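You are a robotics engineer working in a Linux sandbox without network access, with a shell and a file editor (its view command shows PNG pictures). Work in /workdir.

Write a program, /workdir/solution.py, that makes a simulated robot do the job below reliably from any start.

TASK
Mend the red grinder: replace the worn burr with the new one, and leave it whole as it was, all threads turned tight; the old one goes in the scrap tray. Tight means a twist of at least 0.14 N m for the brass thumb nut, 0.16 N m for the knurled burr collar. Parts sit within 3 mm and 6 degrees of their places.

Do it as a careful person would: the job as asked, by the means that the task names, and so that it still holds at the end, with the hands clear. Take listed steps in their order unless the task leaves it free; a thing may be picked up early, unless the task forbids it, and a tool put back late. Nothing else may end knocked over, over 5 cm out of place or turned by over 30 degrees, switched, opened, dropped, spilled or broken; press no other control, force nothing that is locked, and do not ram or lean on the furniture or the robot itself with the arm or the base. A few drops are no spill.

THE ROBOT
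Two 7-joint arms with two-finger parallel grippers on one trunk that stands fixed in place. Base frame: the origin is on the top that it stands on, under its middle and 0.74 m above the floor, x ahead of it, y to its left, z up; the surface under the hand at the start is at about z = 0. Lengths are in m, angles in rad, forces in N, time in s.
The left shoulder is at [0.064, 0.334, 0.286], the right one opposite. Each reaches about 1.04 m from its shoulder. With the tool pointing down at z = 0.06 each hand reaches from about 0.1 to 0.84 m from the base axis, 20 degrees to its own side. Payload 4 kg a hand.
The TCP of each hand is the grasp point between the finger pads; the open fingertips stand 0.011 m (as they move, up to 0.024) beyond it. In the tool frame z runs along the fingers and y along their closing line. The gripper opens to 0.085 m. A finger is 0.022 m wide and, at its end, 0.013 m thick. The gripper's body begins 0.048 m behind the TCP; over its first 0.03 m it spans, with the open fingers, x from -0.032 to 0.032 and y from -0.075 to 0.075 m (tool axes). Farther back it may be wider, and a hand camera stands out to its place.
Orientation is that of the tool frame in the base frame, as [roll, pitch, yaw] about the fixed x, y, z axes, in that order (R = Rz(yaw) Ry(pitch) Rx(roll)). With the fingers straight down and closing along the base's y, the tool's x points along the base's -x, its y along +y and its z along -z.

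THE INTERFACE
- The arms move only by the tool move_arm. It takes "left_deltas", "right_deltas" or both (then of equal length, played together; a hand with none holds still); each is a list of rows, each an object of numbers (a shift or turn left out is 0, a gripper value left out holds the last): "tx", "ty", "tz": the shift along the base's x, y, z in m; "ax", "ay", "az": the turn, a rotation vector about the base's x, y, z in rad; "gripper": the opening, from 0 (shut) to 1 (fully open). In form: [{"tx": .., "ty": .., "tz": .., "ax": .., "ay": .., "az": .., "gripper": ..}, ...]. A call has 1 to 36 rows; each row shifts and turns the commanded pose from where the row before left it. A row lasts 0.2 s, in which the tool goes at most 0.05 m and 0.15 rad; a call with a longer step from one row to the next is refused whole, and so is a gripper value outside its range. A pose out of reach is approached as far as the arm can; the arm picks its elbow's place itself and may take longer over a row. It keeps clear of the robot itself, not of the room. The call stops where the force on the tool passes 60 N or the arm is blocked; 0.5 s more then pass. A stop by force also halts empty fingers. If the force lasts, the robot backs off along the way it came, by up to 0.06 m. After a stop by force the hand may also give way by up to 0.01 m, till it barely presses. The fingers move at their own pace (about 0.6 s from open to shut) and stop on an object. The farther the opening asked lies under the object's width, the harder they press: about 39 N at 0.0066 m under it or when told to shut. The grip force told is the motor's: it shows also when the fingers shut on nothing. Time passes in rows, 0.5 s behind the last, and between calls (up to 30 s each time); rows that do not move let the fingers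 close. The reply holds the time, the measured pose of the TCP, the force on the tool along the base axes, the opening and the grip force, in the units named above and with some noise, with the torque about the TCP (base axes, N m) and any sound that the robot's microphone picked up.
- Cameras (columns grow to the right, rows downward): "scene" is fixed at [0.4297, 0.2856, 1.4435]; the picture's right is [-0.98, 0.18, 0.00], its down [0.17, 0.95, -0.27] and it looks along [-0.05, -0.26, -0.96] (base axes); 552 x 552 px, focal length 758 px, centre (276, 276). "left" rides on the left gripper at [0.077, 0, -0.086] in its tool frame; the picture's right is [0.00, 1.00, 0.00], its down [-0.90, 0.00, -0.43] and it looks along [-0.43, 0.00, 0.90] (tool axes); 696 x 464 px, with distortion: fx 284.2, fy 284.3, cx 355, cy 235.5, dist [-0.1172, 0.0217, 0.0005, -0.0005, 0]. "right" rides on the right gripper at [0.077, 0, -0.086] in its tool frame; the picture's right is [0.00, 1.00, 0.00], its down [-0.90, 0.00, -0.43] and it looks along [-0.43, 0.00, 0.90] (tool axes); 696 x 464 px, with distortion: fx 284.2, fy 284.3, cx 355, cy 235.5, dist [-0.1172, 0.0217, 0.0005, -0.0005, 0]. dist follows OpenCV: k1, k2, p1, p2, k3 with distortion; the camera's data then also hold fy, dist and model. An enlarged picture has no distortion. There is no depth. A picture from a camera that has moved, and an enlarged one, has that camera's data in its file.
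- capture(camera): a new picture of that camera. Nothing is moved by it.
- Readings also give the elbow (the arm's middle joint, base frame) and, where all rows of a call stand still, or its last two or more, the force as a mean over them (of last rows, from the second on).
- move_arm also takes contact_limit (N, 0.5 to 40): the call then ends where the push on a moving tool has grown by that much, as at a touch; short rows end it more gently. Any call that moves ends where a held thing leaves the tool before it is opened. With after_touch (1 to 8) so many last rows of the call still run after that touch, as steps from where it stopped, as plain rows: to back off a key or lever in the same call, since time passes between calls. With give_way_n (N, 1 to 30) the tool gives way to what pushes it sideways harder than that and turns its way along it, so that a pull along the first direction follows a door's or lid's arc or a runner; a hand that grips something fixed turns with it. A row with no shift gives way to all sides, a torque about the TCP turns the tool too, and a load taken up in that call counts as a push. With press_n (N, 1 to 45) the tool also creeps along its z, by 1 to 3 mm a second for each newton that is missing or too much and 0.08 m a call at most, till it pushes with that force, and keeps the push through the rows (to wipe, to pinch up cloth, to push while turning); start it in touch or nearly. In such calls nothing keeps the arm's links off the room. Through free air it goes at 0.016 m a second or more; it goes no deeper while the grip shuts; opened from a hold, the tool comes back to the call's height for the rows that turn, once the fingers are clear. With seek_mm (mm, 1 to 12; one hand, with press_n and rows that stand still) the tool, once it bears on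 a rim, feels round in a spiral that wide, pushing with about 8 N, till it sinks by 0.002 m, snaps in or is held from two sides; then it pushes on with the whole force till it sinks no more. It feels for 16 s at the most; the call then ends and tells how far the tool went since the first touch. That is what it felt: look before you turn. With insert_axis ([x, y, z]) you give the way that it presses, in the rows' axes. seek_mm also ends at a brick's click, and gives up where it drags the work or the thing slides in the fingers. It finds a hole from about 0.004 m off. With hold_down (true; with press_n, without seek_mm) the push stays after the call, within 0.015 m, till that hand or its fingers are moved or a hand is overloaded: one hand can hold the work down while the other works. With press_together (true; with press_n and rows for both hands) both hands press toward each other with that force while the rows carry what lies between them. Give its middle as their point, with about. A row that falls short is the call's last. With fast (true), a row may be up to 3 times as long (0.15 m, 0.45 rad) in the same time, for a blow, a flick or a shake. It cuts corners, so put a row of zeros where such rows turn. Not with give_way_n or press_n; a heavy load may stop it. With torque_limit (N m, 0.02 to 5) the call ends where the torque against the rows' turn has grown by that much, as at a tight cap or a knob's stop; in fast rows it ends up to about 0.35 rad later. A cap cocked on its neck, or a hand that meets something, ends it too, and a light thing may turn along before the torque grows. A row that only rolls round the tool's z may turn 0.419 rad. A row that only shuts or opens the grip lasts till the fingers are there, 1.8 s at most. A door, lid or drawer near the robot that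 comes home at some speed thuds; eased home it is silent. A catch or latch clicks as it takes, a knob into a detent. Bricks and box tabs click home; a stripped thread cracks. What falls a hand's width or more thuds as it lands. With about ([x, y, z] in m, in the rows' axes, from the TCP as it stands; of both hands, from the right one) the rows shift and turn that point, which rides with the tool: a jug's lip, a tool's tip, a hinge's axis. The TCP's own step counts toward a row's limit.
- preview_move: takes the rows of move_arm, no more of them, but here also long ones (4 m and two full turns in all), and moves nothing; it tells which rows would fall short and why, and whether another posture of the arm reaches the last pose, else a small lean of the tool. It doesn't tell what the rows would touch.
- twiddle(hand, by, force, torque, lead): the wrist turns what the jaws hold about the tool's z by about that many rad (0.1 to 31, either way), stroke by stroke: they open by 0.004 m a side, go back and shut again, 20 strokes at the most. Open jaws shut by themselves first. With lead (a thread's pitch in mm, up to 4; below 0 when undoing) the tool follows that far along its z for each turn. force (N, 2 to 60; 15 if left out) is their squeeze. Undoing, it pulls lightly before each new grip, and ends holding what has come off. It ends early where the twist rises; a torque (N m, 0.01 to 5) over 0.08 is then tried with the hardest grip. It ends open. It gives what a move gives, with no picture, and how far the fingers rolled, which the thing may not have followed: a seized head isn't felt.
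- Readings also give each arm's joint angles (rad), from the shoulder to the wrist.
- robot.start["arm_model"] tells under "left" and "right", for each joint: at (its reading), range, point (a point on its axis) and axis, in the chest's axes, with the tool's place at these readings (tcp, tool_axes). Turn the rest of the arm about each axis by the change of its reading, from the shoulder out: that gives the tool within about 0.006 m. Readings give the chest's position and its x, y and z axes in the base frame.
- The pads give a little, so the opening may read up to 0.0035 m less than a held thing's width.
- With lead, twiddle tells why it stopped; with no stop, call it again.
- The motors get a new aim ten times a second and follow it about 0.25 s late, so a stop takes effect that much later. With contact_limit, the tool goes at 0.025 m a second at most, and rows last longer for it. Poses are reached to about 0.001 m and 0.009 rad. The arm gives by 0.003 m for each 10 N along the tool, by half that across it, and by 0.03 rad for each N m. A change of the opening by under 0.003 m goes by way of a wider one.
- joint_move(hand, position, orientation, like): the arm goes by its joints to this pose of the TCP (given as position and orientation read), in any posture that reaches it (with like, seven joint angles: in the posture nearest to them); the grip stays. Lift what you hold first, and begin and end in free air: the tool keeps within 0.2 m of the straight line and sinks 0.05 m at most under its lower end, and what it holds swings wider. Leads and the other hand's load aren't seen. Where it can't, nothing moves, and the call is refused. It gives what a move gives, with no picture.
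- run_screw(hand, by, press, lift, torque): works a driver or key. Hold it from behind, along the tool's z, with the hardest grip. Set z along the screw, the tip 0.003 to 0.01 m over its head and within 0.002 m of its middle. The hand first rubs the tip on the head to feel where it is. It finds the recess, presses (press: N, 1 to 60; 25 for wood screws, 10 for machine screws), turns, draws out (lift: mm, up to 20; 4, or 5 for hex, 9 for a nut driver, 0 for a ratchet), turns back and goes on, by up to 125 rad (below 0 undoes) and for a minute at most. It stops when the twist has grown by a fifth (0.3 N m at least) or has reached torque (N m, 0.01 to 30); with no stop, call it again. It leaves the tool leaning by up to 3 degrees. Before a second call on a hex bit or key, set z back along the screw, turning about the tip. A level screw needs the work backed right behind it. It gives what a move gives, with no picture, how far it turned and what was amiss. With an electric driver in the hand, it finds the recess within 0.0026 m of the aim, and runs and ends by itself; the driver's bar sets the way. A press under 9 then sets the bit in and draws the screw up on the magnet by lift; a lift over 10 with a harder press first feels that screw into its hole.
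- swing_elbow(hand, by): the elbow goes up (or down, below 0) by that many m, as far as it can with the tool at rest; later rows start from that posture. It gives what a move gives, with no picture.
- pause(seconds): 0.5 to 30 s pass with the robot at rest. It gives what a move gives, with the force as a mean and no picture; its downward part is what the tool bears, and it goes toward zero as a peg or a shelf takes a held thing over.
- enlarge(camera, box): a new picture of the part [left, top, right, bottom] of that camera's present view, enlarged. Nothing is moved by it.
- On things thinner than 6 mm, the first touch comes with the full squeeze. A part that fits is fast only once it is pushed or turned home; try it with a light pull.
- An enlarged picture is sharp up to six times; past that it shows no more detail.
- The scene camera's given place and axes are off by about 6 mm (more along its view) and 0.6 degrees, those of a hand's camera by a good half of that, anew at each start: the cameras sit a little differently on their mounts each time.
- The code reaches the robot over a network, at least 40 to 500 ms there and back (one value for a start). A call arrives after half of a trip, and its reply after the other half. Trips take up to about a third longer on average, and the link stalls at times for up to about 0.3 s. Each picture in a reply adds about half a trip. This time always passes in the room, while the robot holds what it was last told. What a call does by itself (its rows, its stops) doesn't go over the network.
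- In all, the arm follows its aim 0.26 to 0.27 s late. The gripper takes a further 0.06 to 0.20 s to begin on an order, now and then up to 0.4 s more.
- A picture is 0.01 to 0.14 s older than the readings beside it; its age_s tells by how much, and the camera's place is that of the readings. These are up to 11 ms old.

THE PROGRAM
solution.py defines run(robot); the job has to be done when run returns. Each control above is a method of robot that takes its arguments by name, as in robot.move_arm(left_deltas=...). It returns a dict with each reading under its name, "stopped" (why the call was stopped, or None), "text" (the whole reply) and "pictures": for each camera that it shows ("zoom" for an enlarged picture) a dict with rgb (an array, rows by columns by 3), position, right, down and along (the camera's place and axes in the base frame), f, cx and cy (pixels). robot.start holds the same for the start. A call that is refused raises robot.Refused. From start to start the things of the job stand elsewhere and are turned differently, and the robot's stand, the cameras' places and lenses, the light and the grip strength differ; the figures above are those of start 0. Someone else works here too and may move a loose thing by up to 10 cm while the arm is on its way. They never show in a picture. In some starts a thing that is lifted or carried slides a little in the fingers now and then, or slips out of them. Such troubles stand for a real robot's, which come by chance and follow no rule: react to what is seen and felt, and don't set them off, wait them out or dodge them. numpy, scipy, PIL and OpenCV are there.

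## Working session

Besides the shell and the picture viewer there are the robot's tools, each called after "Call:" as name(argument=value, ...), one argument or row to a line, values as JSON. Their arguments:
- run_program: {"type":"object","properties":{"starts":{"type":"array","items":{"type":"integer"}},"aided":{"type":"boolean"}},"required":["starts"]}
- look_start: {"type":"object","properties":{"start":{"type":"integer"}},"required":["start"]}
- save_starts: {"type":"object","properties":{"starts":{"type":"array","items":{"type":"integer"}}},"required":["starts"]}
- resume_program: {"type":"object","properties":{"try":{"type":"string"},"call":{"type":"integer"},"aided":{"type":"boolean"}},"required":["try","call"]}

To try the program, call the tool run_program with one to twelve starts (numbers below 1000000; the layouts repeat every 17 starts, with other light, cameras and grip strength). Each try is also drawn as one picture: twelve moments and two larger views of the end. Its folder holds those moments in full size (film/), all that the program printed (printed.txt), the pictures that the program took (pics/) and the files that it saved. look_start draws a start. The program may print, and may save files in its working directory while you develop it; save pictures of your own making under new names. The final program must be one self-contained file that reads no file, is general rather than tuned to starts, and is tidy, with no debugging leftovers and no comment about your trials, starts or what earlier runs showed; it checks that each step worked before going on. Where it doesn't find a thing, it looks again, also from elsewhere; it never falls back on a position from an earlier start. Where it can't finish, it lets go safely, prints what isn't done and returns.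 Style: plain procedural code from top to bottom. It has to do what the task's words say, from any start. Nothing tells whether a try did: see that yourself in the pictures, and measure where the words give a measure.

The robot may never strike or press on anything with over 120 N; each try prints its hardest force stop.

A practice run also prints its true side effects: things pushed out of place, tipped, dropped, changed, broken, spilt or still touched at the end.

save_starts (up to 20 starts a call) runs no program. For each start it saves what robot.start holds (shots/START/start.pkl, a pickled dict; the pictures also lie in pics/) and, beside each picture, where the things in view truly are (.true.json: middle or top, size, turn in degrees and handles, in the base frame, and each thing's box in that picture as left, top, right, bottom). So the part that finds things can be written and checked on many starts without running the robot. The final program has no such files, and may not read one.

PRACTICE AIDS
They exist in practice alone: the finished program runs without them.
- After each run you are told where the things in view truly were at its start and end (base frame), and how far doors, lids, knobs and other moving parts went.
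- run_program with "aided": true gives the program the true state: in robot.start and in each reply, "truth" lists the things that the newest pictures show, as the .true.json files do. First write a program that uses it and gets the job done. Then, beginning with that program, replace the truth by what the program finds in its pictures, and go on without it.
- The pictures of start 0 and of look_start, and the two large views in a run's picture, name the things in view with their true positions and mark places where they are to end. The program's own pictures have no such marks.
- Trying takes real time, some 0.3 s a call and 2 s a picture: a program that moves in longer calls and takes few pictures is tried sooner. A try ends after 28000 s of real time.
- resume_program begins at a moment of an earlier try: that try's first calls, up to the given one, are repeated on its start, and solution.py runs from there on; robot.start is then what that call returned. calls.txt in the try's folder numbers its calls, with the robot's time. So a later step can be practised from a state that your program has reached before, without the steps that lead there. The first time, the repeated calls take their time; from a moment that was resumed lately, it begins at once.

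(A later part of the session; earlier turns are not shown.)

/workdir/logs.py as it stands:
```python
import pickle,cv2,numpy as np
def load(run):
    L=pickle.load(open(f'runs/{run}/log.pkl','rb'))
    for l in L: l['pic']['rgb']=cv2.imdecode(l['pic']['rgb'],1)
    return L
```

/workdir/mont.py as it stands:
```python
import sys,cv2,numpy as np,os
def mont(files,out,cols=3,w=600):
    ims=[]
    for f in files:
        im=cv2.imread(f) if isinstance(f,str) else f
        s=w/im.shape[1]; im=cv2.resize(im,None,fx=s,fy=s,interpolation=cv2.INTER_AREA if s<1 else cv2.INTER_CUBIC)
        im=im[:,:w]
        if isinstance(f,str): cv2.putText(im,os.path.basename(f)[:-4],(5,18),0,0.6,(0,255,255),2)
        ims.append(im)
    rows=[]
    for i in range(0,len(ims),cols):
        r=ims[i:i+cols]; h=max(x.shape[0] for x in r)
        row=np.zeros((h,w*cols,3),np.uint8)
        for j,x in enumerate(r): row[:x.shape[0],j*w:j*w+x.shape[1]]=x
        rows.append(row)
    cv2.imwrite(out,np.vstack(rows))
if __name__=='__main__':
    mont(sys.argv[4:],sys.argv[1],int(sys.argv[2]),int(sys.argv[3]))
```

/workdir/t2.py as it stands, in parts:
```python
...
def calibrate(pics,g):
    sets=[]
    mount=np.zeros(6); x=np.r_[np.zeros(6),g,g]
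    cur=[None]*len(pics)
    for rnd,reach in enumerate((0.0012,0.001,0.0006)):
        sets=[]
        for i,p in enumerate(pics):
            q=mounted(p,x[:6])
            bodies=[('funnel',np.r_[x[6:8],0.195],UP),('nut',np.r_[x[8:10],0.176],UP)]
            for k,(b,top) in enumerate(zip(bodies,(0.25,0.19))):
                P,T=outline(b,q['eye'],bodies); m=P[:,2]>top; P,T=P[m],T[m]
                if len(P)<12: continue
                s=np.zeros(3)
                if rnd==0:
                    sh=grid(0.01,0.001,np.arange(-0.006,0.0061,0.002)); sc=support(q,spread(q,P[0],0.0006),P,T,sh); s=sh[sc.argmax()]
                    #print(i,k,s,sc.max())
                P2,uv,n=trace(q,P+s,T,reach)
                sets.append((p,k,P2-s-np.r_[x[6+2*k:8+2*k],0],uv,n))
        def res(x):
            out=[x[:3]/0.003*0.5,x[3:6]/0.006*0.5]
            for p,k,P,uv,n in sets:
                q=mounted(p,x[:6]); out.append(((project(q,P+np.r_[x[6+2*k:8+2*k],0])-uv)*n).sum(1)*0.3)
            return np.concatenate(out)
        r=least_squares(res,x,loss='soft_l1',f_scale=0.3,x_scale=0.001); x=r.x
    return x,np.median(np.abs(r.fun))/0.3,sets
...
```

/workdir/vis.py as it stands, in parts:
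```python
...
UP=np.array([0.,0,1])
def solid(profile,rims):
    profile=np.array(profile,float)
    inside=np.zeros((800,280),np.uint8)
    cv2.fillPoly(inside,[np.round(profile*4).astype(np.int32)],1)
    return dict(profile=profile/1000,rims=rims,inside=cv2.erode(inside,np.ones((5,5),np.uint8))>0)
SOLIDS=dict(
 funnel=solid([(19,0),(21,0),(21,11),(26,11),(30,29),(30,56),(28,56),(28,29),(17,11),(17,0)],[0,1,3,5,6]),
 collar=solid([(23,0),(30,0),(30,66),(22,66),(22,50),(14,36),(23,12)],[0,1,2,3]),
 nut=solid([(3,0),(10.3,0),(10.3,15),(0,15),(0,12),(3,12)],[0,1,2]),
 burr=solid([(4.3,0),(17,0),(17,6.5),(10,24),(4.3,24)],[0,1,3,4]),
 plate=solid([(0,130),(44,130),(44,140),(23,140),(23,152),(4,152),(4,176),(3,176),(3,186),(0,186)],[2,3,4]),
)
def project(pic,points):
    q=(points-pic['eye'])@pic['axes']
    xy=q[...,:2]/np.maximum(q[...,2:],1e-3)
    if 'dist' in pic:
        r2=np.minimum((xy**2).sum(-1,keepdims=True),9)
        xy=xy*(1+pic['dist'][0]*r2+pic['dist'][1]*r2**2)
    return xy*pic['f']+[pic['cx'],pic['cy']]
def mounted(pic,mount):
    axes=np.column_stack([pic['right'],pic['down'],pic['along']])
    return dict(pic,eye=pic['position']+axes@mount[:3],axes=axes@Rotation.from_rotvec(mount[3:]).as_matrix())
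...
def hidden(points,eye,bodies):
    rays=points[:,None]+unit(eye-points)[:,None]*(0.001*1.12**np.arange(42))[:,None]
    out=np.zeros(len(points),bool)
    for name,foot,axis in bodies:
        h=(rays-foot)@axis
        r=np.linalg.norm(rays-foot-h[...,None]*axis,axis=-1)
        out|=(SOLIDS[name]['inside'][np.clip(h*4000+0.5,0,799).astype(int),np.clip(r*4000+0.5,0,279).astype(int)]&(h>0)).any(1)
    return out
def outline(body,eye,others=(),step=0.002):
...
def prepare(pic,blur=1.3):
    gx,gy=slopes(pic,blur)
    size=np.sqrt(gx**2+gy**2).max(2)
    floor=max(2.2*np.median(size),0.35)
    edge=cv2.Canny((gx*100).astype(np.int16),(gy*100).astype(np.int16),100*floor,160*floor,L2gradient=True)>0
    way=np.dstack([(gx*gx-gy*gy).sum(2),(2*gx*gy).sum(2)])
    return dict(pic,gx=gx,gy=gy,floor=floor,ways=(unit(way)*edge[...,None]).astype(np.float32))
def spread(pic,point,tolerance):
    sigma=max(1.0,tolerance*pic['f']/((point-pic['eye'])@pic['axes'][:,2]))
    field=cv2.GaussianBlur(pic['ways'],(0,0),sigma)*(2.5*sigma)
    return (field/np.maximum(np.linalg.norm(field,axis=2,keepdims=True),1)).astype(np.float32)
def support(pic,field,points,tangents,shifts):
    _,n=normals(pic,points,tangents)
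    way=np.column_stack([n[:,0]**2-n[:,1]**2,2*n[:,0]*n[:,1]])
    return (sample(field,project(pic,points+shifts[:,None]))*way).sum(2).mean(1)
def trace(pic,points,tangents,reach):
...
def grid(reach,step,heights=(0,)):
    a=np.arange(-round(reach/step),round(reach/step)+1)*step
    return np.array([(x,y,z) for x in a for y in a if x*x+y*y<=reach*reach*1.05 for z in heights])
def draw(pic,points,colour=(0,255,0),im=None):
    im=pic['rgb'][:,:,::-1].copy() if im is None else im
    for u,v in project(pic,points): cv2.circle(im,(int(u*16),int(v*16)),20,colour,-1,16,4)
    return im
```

View /workdir/v/a.png

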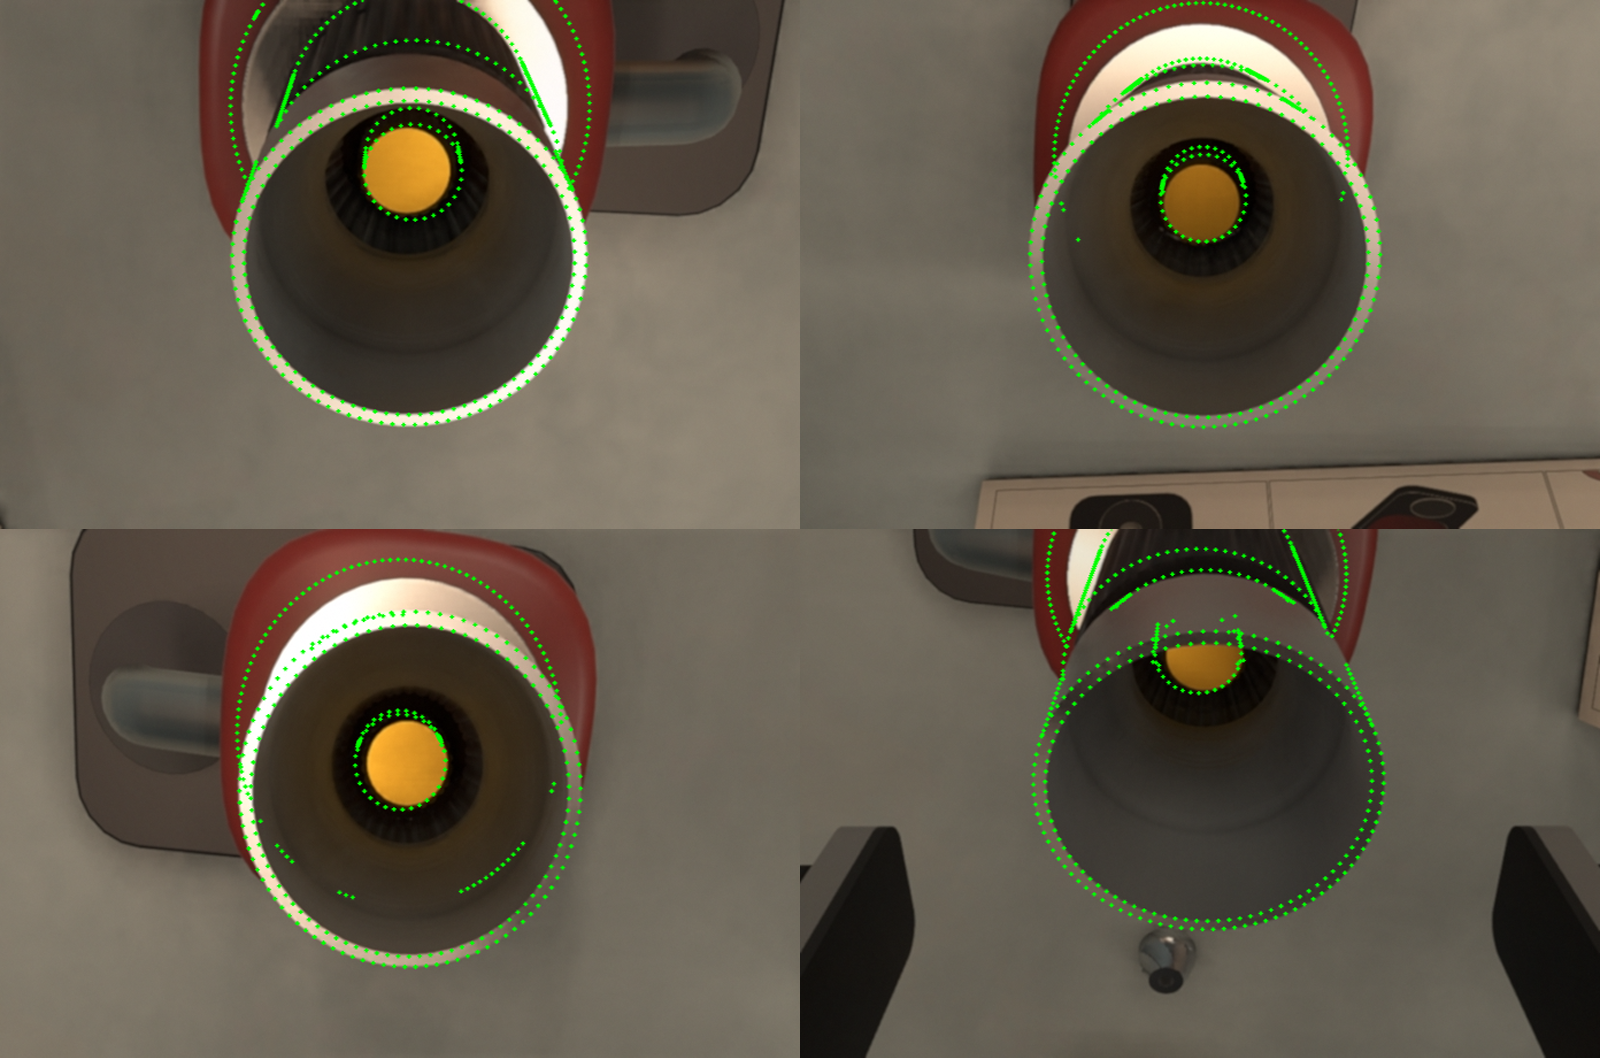

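```bash
cd /workdir && sed -i 's/(0.001\*1.12\*\*np.arange(42))/np.arange(0.001,0.09,0.0012)/' vis.py && cat > t3.py <<'E'
from vis import *
from logs import load
import pickle
RUNS=['009_start4','009_start2','009_start12']+[f'011_start{s}' for s in (0,3,5,6,7,8,9,10,11,13,14,15)]
A=np.linspace(0,2*np.pi,90,endpoint=False); E=np.c_[np.cos(A),np.sin(A),0*A]; TT=np.c_[-np.sin(A),np.cos(A),0*A]
dims=np.array([0.030,0.0278,0.0092,0.191,0.251])
D=[]
for run in RUNS:
    L=load(run)
    pics=[prepare(l['pic']) for l in L if l['tag']=='cal' and 'dist' not in l['pic']]
    g=np.array(L[3]['truth']['brass thumb nut']['centre'][:2])
    x=np.r_[np.zeros(6),g,g,dims]
    def circ(x,k,E): return np.r_[x[6:8] if k<2 else x[8:10],x[14] if k<2 else x[13]]+x[10+k]*E
    for rnd,reach in enumerate((0.001,0.0008,0.0006,0.0005)):
        sets=[]
        for i,p in enumerate(pics):
            q=mounted(p,x[:6]); s=np.zeros(3)
            if rnd==0:
                P=np.vstack([circ(x,0,E),circ(x,1,E)])
                sh=grid(0.01,0.001,np.arange(-0.01,0.0101,0.002)); sc=support(q,spread(q,P[0],0.0006),P,np.vstack([TT,TT]),sh); s=sh[sc.argmax()]
            for k in range(3 if rnd and i<3 else 2):
                P=circ(x,k,E); P2,uv,n=trace(q,P+s,TT,reach*(2.5 if k==2 and rnd==1 else 1))
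                sets.append((p,k,(P2-s-P.mean(0))/x[10+k],uv,n))
        def res(x):
            out=[x[:3]/0.003*0.1,x[3:6]/0.006*0.1,(x[10:]-dims)/[0.0001,0.001,0.001,0.002,0.0001]*0.1,(x[6:8]-x[8:10])/0.002*0.1]
            for p,k,e,uv,n in sets:
                q=mounted(p,x[:6]); out.append(((project(q,circ(x,k,e))-uv)*n).sum(1)*0.3)
            return np.concatenate(out)
        r=least_squares(res,x,loss='soft_l1',f_scale=0.15,x_scale=0.001); x=r.x
    print(run,np.round(x[:6]*1000,1),np.round((x[6:10]-np.r_[g,g])*1000,2),np.round(x[10:]*1000,2),'res %.2f'%(np.median(np.abs(r.fun))/0.3))
    i=13; 
    if run=='011_start5':
        for p,k,e,uv,n in sets:
            rr=((project(mounted(p,x[:6]),circ(x,k,e))-uv)*n).sum(1); print(k,len(rr),np.round([np.median(rr),rr.std()],2))
E
python3 t3.py
```

```text
009_start4 [-0.7  0.7  7.1 -2.8 -0.1  2.2] [1.08 0.11 1.08 0.18] [ 29.92  27.58   9.11 191.3  251.02] res 0.24
009_start2 [-2.4 -1.   0.3 -1.4 -2.4  4.1] [-1.62  0.23 -1.6   0.2 ] [ 29.92  27.69   9.05 190.58 251.02] res 0.18
009_start12 [ 0.2  2.1  1.3 -5.9  6.1 -1.7] [-0.47 -0.67 -0.48 -0.81] [ 29.92  27.66   9.08 190.55 251.01] res 0.24
011_start0 [-2.5  0.7 -1.2  7.9  2.2  1.3] [ 0.13 -0.3   0.17 -0.39] [ 29.91  27.65   9.12 189.65 251.  ] res 0.24
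011_start3 [-1.8  0.7  1.7 -1.3  3.5 -2.4] [ 0.42 -0.73  0.33 -0.65] [ 30.05  27.74   9.14 191.11 251.03] res 0.25
011_start5 [-1.4  0.1  4.   3.   1.7  2.9] [-0.7  -0.59 -0.6  -0.68] [ 29.93  27.63   9.16 190.1  250.99] res 0.25
0 90 [0.38 0.26]
1 90 [0.01 0.28]
2 90 [-0.01  0.23]
0 89 [-0.25  0.37]
1 90 [-0.25  0.24]
2 90 [0.   0.25]
0 77 [0.25 0.45]
1 90 [0.13 0.24]
2 90 [0.07 0.27]
0 89 [-0.38  0.42]
1 80 [0.   0.45]
011_start6 [ 0.   0.7  1.7  4.  -0.6  2.8] [0.29 0.92 0.25 0.91] [ 29.88  27.63   9.06 190.9  251.  ] res 0.24
011_start7 [ 2.2 -0.5 -0.3  1.8 -0.6 -3.7] [ 0.06 -0.59  0.08 -0.55] [ 30.07  27.77   9.12 191.09 251.01] res 0.24
011_start8 [-2.  -1.1 -3.6 -3.6 -3.4  8.6] [-0.66 -0.08 -0.75 -0.01] [ 30.15  27.87   9.1  191.27 251.  ] res 0.25
011_start9 [-1.7 -2.4 -0.7 -0.8 -0.7  0. ] [-0.9  -0.65 -0.92 -0.58] [ 30.    27.71   9.09 191.12 251.02] res 0.24
011_start10 [ 3.2  1.1 -9.6  3.2 -1.4  5.2] [-0.19 -1.05 -0.17 -1.05] [ 30.11  27.81   9.14 190.42 250.99] res 0.17
011_start11 [ 4.3  3.4  2.3  2.2  6.2 -5.4] [-0.08  0.59 -0.21  0.6 ] [ 30.07  27.8    9.07 190.83 251.01] res 0.25
011_start13 [-1.2  2.3  4.   1.1  9.   6.2] [-0.51  0.25 -0.51  0.21] [ 30.02  27.76   9.09 190.4  250.98] res 0.25
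011_start14 [2.2 3.3 4.2 0.3 2.8 1. ] [-0.14 -0.95 -0.27 -0.94] [ 29.91  27.62   9.06 191.71 251.02] res 0.24
011_start15 [ 3.  -1.2  1.8 -4.  -4.7 -1.2] [0.44 1.34 0.38 1.39] [ 30.    27.7    9.1  191.06 250.98] res 0.25
```

```bash
cd /workdir && python3 - <<'E'
import re
s=open('vis.py').read()
s=s.replace("(30,56),(28,56),(28,29)","(30,56),(27.7,56),(27.7,29)").replace("(10.3,0),(10.3,15),(0,15)","(10.3,0),(10.3,14),(9.1,15),(0,15)").replace("(3,12)],[0,1,2])","(3,12)],[0,1,3])").replace("(44,130),(44,140)","(40,130),(40,140)")
open('vis.py','w').write(s)
s=open('t2.py').read()
s=s.replace("zip(bodies,(0.25,0.19))","zip(bodies,(0.2505,0.1905))").replace("0.003*0.5,x[3:6]/0.006*0.5]","0.003*0.1,x[3:6]/0.006*0.1]").replace("f_scale=0.3","f_scale=0.15")
open('t2.py','w').write(s)
E
python3 t2.py | cut -c1-110
cat > t4.py <<'E'
from vis import *
from logs import load
from mont import mont
import pickle
M=pickle.load(open('mounts.pkl','rb'))
A=np.linspace(0,2*np.pi,120,endpoint=False); E=np.c_[np.cos(A),np.sin(A),0*A]; TT=np.c_[-np.sin(A),np.cos(A),0*A]
def hough(items,rs,hs):
    acc=np.zeros((len(hs),len(rs)))
    for q,c in items:
        f=spread(q,c+UP*hs.mean(),0.00025)
        for j,r in enumerate(rs): acc[:,j]+=support(q,f,c+r*E,TT,hs[:,None]*UP)
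    acc/=len(items)
    pk=(acc==cv2.dilate(acc,np.ones((7,7))))&(acc>0.16)
    print(sorted([(round(float(acc[i,j]),2),round(float(rs[j])*1000,1),round(float(hs[i])*1000,1)) for i,j in zip(*np.nonzero(pk))])[::-1][:14])
L=load('009_start4'); x=M['009_start4']; g=np.r_[x[8:10],0]
P=lambda i: mounted(prepare(L[i]['pic']),x[:6])
rs=np.arange(0.002,0.046,0.0002)
for ii in ([3,5,7],[14],[46],[19],[24],[25],[34],[40]):
    print(ii,end=' '); hough([(P(i),g) for i in ii],rs,np.arange(0.13,0.21,0.0004))
def top(q,name,c,h):
    Pp,T=outline((name,c,UP),q['eye']); m=Pp[:,2]>h-0.0005; Pp,T=Pp[m],T[m]
    sh=grid(0.006,0.0003); sc=support(q,spread(q,Pp[0],0.0003),Pp,T,sh); return c+sh[sc.argmax()],sc.max()
for i,name,full,h in ((13,'funnel','bean funnel',0.056),(48,'funnel','bean funnel',0.056),(18,'collar','knurled burr collar',0.066),(42,'collar','knurled burr collar',0.066),(23,'nut','brass thumb nut',0.015),(36,'nut','brass thumb nut',0.015),(30,'burr','new burr',0.024)):
    q=P(i); c0=np.r_[L[i]['truth'][full]['centre'][:2],0]; c,s=top(q,name,c0,h); print(i,name,np.round((c-c0)*1000,1),round(s,2),end=' '); hough([(q,c)],rs[rs<0.033],np.arange(-0.004,h+0.006,0.0004))
E
python3 t4.py
```

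```text
009_start4 [-0.7  0.6  6.7 -3.5  0.1  2.1] [1.1  0.12 1.12 0.16] res 0.31 1.1s
009_start2 [-2.5 -1.1  0.1 -2.1 -1.9  4.2] [-1.59  0.24 -1.6   0.2 ] res 0.26 1.0s
009_start12 [ 0.2  1.9  1.1 -6.9  6.2 -1.9] [-0.43 -0.67 -0.47 -0.79] res 0.28 1.0s
011_start0 [-2.6  0.5 -1.5  6.5  2.5  1.2] [ 0.17 -0.3   0.18 -0.31] res 0.28 1.0s
011_start3 [-1.8  0.8  1.9 -0.8  3.  -2.9] [ 0.4  -0.73  0.34 -0.62] res 0.29 1.0s
011_start5 [-1.5 -0.   3.7  2.   2.2  2.9] [-0.68 -0.58 -0.61 -0.62] res 0.30 1.0s
011_start6 [ 0.   0.6  1.3  3.3 -0.4  2. ] [0.32 0.92 0.27 0.92] res 0.29 1.0s
011_start7 [ 2.2 -0.4  0.   2.4 -0.6 -3.5] [ 0.04 -0.59  0.06 -0.57] res 0.26 1.0s
011_start8 [-2.  -1.  -2.9 -2.5 -3.9  8.9] [-0.7  -0.08 -0.78 -0.02] res 0.30 1.0s
011_start9 [-1.6 -2.4 -0.6 -0.7 -0.9 -0.2] [-0.9  -0.65 -0.9  -0.58] res 0.17 1.2s
011_start10 [ 3.2  1.1 -9.2  3.5 -1.4  5.7] [-0.2  -1.06 -0.17 -0.99] res 0.29 1.0s
011_start11 [ 4.3  3.5  2.6  2.7  6.6 -5.4] [-0.1   0.61 -0.2   0.6 ] res 0.30 1.1s
011_start13 [-1.3  2.3  4.2  1.1  9.2  6.5] [-0.5   0.24 -0.53  0.23] res 0.28 1.0s
011_start14 [ 2.3  3.3  3.8 -0.1  2.6  0.9] [-0.13 -0.95 -0.23 -0.97] res 0.29 1.0s
011_start15 [ 3.  -1.2  1.8 -3.9 -4.8 -1.6] [0.44 1.34 0.4  1.4 ] res 0.25 1.1s
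[3, 5, 7] [(0.9, 9.2, 191.2), (0.66, 16.6, 196.8), (0.52, 16.6, 205.2), (0.5, 16.4, 202.0), (0.36, 14.2, 174.4), (0.35, 39.8, 139.2), (0.35, 39.6, 141.2), (0.35, 10.4, 178.4), (0.3, 40.2, 132.4), (0.27, 15.4, 209.6), (0.21, 15.6, 160.4), (0.21, 2.2, 134.0), (0.2, 29.4, 209.6), (0.2, 9.4, 166.4)]
[14] [(0.61, 9.2, 190.0), (0.6, 22.6, 205.2), (0.56, 29.2, 205.2), (0.56, 10.2, 188.0), (0.44, 21.6, 202.4), (0.41, 20.8, 203.6), (0.4, 3.4, 177.6), (0.39, 19.0, 196.4), (0.34, 21.0, 193.2), (0.34, 10.0, 175.2), (0.32, 40.0, 138.8), (0.32, 7.0, 180.8), (0.31, 3.0, 159.6), (0.3, 10.4, 179.2)]
[46] [(0.45, 21.8, 206.0), (0.45, 21.6, 202.8), (0.4, 10.0, 188.8), (0.37, 19.0, 196.4), (0.37, 8.6, 190.4), (0.36, 28.8, 205.2), (0.34, 30.6, 203.6), (0.34, 23.2, 204.8), (0.32, 13.2, 183.2), (0.32, 12.2, 184.8), (0.31, 20.2, 204.4), (0.31, 19.4, 209.2), (0.31, 18.8, 206.4), (0.3, 6.0, 195.2)]
[19] [(0.71, 40.0, 139.2), (0.59, 21.2, 151.6), (0.54, 9.2, 190.4), (0.52, 22.8, 149.2), (0.47, 10.2, 188.4), (0.45, 23.4, 141.2), (0.39, 17.0, 158.4), (0.37, 8.8, 174.4), (0.35, 7.0, 169.6), (0.34, 21.0, 141.6), (0.33, 10.6, 179.2), (0.3, 24.2, 135.6), (0.3, 2.6, 160.8), (0.29, 25.0, 139.2)]
[24] [(0.64, 10.0, 176.0), (0.63, 39.8, 140.0), (0.58, 3.0, 174.4), (0.56, 22.8, 148.0), (0.54, 20.8, 151.2), (0.49, 4.0, 176.4), (0.49, 2.4, 185.6), (0.46, 3.4, 184.0), (0.43, 24.0, 144.0), (0.42, 23.0, 140.4), (0.39, 17.4, 154.0), (0.38, 19.0, 158.4), (0.36, 18.4, 156.8), (0.36, 17.0, 159.6)]
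[25] [(0.6, 39.8, 140.4), (0.43, 20.8, 152.0), (0.41, 22.8, 148.4), (0.41, 4.2, 152.4), (0.4, 22.8, 140.4), (0.39, 4.2, 156.0), (0.38, 7.4, 150.4), (0.33, 2.2, 151.2), (0.28, 23.8, 152.0), (0.28, 18.0, 196.8), (0.26, 16.0, 193.2), (0.24, 41.2, 148.0), (0.24, 19.8, 200.8), (0.24, 18.2, 130.0)]
[34] [(0.68, 39.8, 140.0), (0.6, 22.8, 148.0), (0.6, 21.0, 152.0), (0.56, 2.8, 174.0), (0.55, 3.8, 175.6), (0.54, 9.8, 175.6), (0.52, 5.4, 179.6), (0.52, 2.4, 185.6), (0.47, 24.0, 144.4), (0.44, 23.0, 140.8), (0.41, 18.8, 157.2), (0.41, 18.6, 158.8), (0.41, 17.0, 151.2), (0.4, 17.0, 160.8)]
[40] [(0.76, 39.6, 141.2), (0.62, 20.8, 153.2), (0.59, 9.0, 192.4), (0.54, 10.2, 190.0), (0.47, 23.0, 149.6), (0.47, 22.6, 151.2), (0.38, 17.4, 156.0), (0.38, 16.8, 153.6), (0.38, 10.0, 178.0), (0.37, 22.8, 142.0), (0.35, 16.6, 160.8), (0.32, 22.2, 139.2), (0.31, 18.8, 160.4), (0.31, 4.4, 164.4)]
13 funnel [0.9 0.6 0. ] 0.88 [(0.85, 27.6, 56.0), (0.83, 30.0, 56.0), (0.56, 29.8, 26.0), (0.52, 28.4, 58.4), (0.46, 29.4, 53.2), (0.43, 28.0, 29.2), (0.38, 16.8, 5.6), (0.37, 12.6, 6.8), (0.36, 16.4, 2.0), (0.34, 13.8, 10.8), (0.33, 15.2, 6.0), (0.3, 31.2, 23.6), (0.29, 32.2, 22.0), (0.29, 14.2, 2.4)]
48 funnel [0.9 0.3 0. ] 0.88 [(0.84, 30.0, 56.0), (0.83, 27.6, 56.0), (0.58, 29.8, 26.0), (0.51, 28.4, 58.4), (0.46, 29.4, 53.2), (0.42, 28.2, 28.8), (0.37, 13.0, 5.2), (0.36, 16.2, 22.8), (0.35, 17.6, 20.0), (0.35, 14.2, 9.2), (0.33, 15.4, 5.2), (0.32, 11.4, 8.8), (0.31, 32.8, 17.2), (0.31, 17.2, 17.6)]
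18 collar [ 1.2 -0.3  0. ] 0.4 [(0.85, 22.6, 64.0), (0.75, 29.4, 64.0), (0.52, 19.8, 54.4), (0.48, 20.8, 62.4), (0.46, 21.8, 60.8), (0.42, 14.0, 32.4), (0.39, 18.6, 56.4), (0.38, 12.8, 35.2), (0.36, 30.2, -2.8), (0.33, 24.8, 70.4), (0.33, 15.6, 17.6), (0.32, 27.4, 56.4), (0.3, 24.2, 46.4), (0.3, 17.8, 71.6)]
42 collar [ 1.2 -0.3  0. ] 0.41 [(0.9, 22.6, 64.4), (0.78, 29.4, 64.0), (0.48, 20.8, 62.8), (0.48, 20.6, 53.2), (0.48, 19.4, 55.2), (0.46, 21.8, 61.6), (0.39, 30.4, -0.8), (0.39, 14.0, 32.4), (0.34, 24.8, 70.4), (0.33, 27.4, 57.2), (0.32, 12.6, 35.2), (0.3, 19.0, 69.6), (0.3, 14.8, 19.6), (0.29, 26.4, 54.8)]
23 nut [1.5 0.3 0. ] 0.93 [(0.93, 9.0, 14.8), (0.62, 10.2, 12.8), (0.46, 12.6, 8.4), (0.39, 10.4, 3.2), (0.32, 13.6, 11.2), (0.3, 2.0, -0.8), (0.28, 15.2, 4.0), (0.28, 6.2, 20.0), (0.25, 6.4, 8.4), (0.18, 15.4, 9.2), (0.18, 13.2, -1.6), (0.17, 16.2, 7.6)]
36 nut [1.5 0.  0. ] 0.85 [(0.85, 9.0, 14.8), (0.6, 10.2, 12.8), (0.44, 12.8, 8.4), (0.39, 14.4, 6.0), (0.35, 13.6, 10.4), (0.34, 10.4, 2.8), (0.25, 2.4, 1.2), (0.24, 5.6, 20.4), (0.19, 8.0, -3.2), (0.18, 18.8, -0.8)]
30 burr [0.9 0.3 0. ] 0.95 [(0.92, 10.0, 24.0), (0.9, 4.4, 24.0), (0.5, 3.0, 21.2), (0.41, 6.8, 29.2), (0.4, 17.6, 1.6), (0.4, 17.2, 4.0), (0.38, 7.4, 18.4), (0.33, 16.0, -3.2), (0.32, 18.8, -0.8), (0.32, 16.6, 8.4), (0.31, 3.4, 10.0), (0.3, 5.6, 14.4), (0.27, 4.2, 11.6), (0.27, 2.0, 22.8)]
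```

```bash
cd /workdir && python3 - <<'E'
s=open('vis.py').read()
a=s.index('SOLIDS=dict('); b=s.index('def project')
s=s[:a]+'''SOLIDS=dict(
 funnel=solid([(16.6,0),(18.8,0),(21.3,2),(21.3,11),(26,11),(30,26),(30,56),(27.7,56),(27.7,28),(16.6,9)],[0,1,4,6,7]),
 collar=solid([(23.5,0),(29,0),(30,1.5),(30,64.5),(29,66),(22.5,66),(19,56),(14,33),(23.5,13)],[0,1,4,5]),
 nut=solid([(3,0),(7,0),(7,3),(10.3,3),(10.3,13),(9.1,15),(0,15),(0,12),(3,12)],[0,1,3,5]),
 burr=solid([(4.3,0),(17,0),(17,6.5),(10,24),(4.3,24)],[0,1,3,4]),
 plate=solid([(0,130),(39.8,130),(39.8,140),(23,140),(23,149),(20.9,152),(4,152),(4,174),(3,174),(3,185),(2.4,186),(0,186)],[2,3,5,10]),
)
'''+s[b:]
open('vis.py','w').write(s)
E
cat > t5.py <<'E'
exec(open('t4.py').read().split("L=load")[0])
for run,idx,name,full,ax,h in (('011_start6',(13,14),'funnel','bean funnel',-1,0.056),('011_start7',(13,14),'funnel','bean funnel',-1,0.056),('011_start0',(21,22),'burr','new burr',-1,0.024)):
    L=load(run); x=M[run]
    for i in idx:
        q=mounted(prepare(L[i]['pic']),x[:6]); c0=np.r_[L[i]['truth'][full]['centre'][:2],h]
        Pp,T=outline((name,c0,-UP),q['eye']); m=Pp[:,2]>h-0.0005; Pp,T=Pp[m],T[m]
        sh=grid(0.006,0.0003); sc=support(q,spread(q,Pp[0],0.0003),Pp,T,sh); c=c0+sh[sc.argmax()]-UP*h
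        print(run,np.round(1000*sh[sc.argmax()],1),end=' '); hough([(q,c)],np.arange(0.002,0.033,0.0002),np.arange(-0.004,h+0.006,0.0004))
ims=[]
for run in ('011_start0','011_start3','011_start5','011_start10'):
    L=load(run); x=M[run]
    for i,name,full,h in ((13,'funnel','bean funnel',0.056),(21,'burr','new burr',0.024)):
        t=L[i]['truth'][full]; q=mounted(prepare(L[i]['pic']),x[:6]); best=None
        for a in np.arange(0,6.28,0.05):
            tl=np.radians(t['tilt']); ax=np.array([np.sin(tl)*np.cos(a),np.sin(tl)*np.sin(a),np.cos(tl)])
            Pp,T=outline((name,np.array(t['centre'])-ax*h/2,ax),q['eye'])
            if best is None: f=spread(q,Pp[0],0.0005)
            sh=grid(0.003,0.0005); sc=support(q,f,Pp,T,sh)
            if best is None or sc.max()>best[0]: best=(sc.max(),Pp+sh[sc.argmax()])
        print(run,name,best[0]); ims.append(draw(q,best[1])[50:410,150:550])
mont(ims,'v/a.png',4,480)
E
python3 t5.py
```

```text
011_start6 [0.  0.9 0. ] [(0.92, 19.0, 55.2), (0.91, 25.0, 44.4), (0.89, 17.0, 55.2), (0.78, 20.6, 51.2), (0.78, 20.6, 46.4), (0.64, 16.4, 46.8), (0.6, 20.0, 38.4), (0.6, 17.8, 38.4), (0.55, 19.4, 29.2), (0.55, 18.4, 46.4), (0.52, 30.4, 17.6), (0.5, 24.2, 28.4), (0.46, 30.2, 26.8), (0.44, 29.8, -0.8)]
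011_start6 [0.3 1.5 0. ] [(0.88, 24.8, 46.8), (0.86, 16.8, 57.2), (0.85, 19.0, 56.4), (0.79, 20.4, 48.8), (0.76, 20.6, 52.4), (0.73, 30.0, 29.2), (0.73, 19.2, 60.4), (0.64, 16.2, 49.2), (0.58, 20.0, 40.4), (0.58, 17.6, 40.8), (0.55, 18.4, 48.4), (0.54, 19.2, 31.6), (0.52, 30.0, 20.8), (0.47, 25.2, 52.8)]
011_start7 [ 0.  -0.6  0. ] [(0.91, 25.0, 46.0), (0.9, 19.0, 56.8), (0.9, 16.8, 57.2), (0.8, 20.6, 52.8), (0.78, 20.4, 48.8), (0.73, 19.2, 60.4), (0.7, 30.2, 28.4), (0.62, 16.2, 49.6), (0.6, 20.0, 40.4), (0.58, 17.6, 41.2), (0.56, 18.4, 48.8), (0.55, 19.2, 31.6), (0.52, 31.4, 22.4), (0.5, 25.2, 52.8)]
011_start7 [ 0.  -0.9  0. ] [(0.92, 25.0, 45.2), (0.92, 19.0, 55.6), (0.9, 16.8, 56.4), (0.81, 20.6, 51.6), (0.79, 20.6, 47.6), (0.73, 19.2, 59.6), (0.71, 30.2, 27.6), (0.61, 16.4, 47.6), (0.6, 20.0, 39.2), (0.6, 17.8, 39.2), (0.55, 31.4, 21.6), (0.55, 19.4, 30.0), (0.55, 18.4, 47.6), (0.53, 30.2, 19.6)]
011_start0 [-0.3 -0.9  0. ] [(0.89, 5.6, 24.4), (0.84, 17.0, 23.6), (0.64, 5.0, 28.8), (0.57, 4.2, 22.8), (0.53, 5.0, 18.0), (0.46, 4.0, 10.4), (0.44, 3.6, 6.8), (0.43, 3.4, 14.4), (0.41, 18.4, 14.0), (0.4, 19.2, 26.0), (0.36, 20.4, 17.2), (0.34, 21.4, 9.2), (0.32, 22.4, 3.2), (0.31, 23.2, -2.0)]
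011_start0 [ 0.3 -1.5  0. ] [(0.88, 17.0, 24.4), (0.83, 5.6, 24.8), (0.66, 4.4, 23.6), (0.64, 5.0, 29.6), (0.6, 5.0, 18.8), (0.51, 18.4, 15.2), (0.49, 4.0, 10.8), (0.47, 3.6, 15.6), (0.46, 3.6, 7.2), (0.43, 19.2, 23.2), (0.41, 19.4, 9.2), (0.39, 20.8, 13.6), (0.38, 21.6, 7.6), (0.38, 21.4, 9.2)]
011_start0 funnel 0.6767074895930016
011_start0 burr 0.7953272204148027
011_start3 funnel 0.7282609787334604
011_start3 burr 0.6352266144808135
011_start5 funnel 0.6330884000751066
011_start5 burr 0.6060876066860954
011_start10 funnel 0.5284521629785222
011_start10 burr 0.8693126038176319
```

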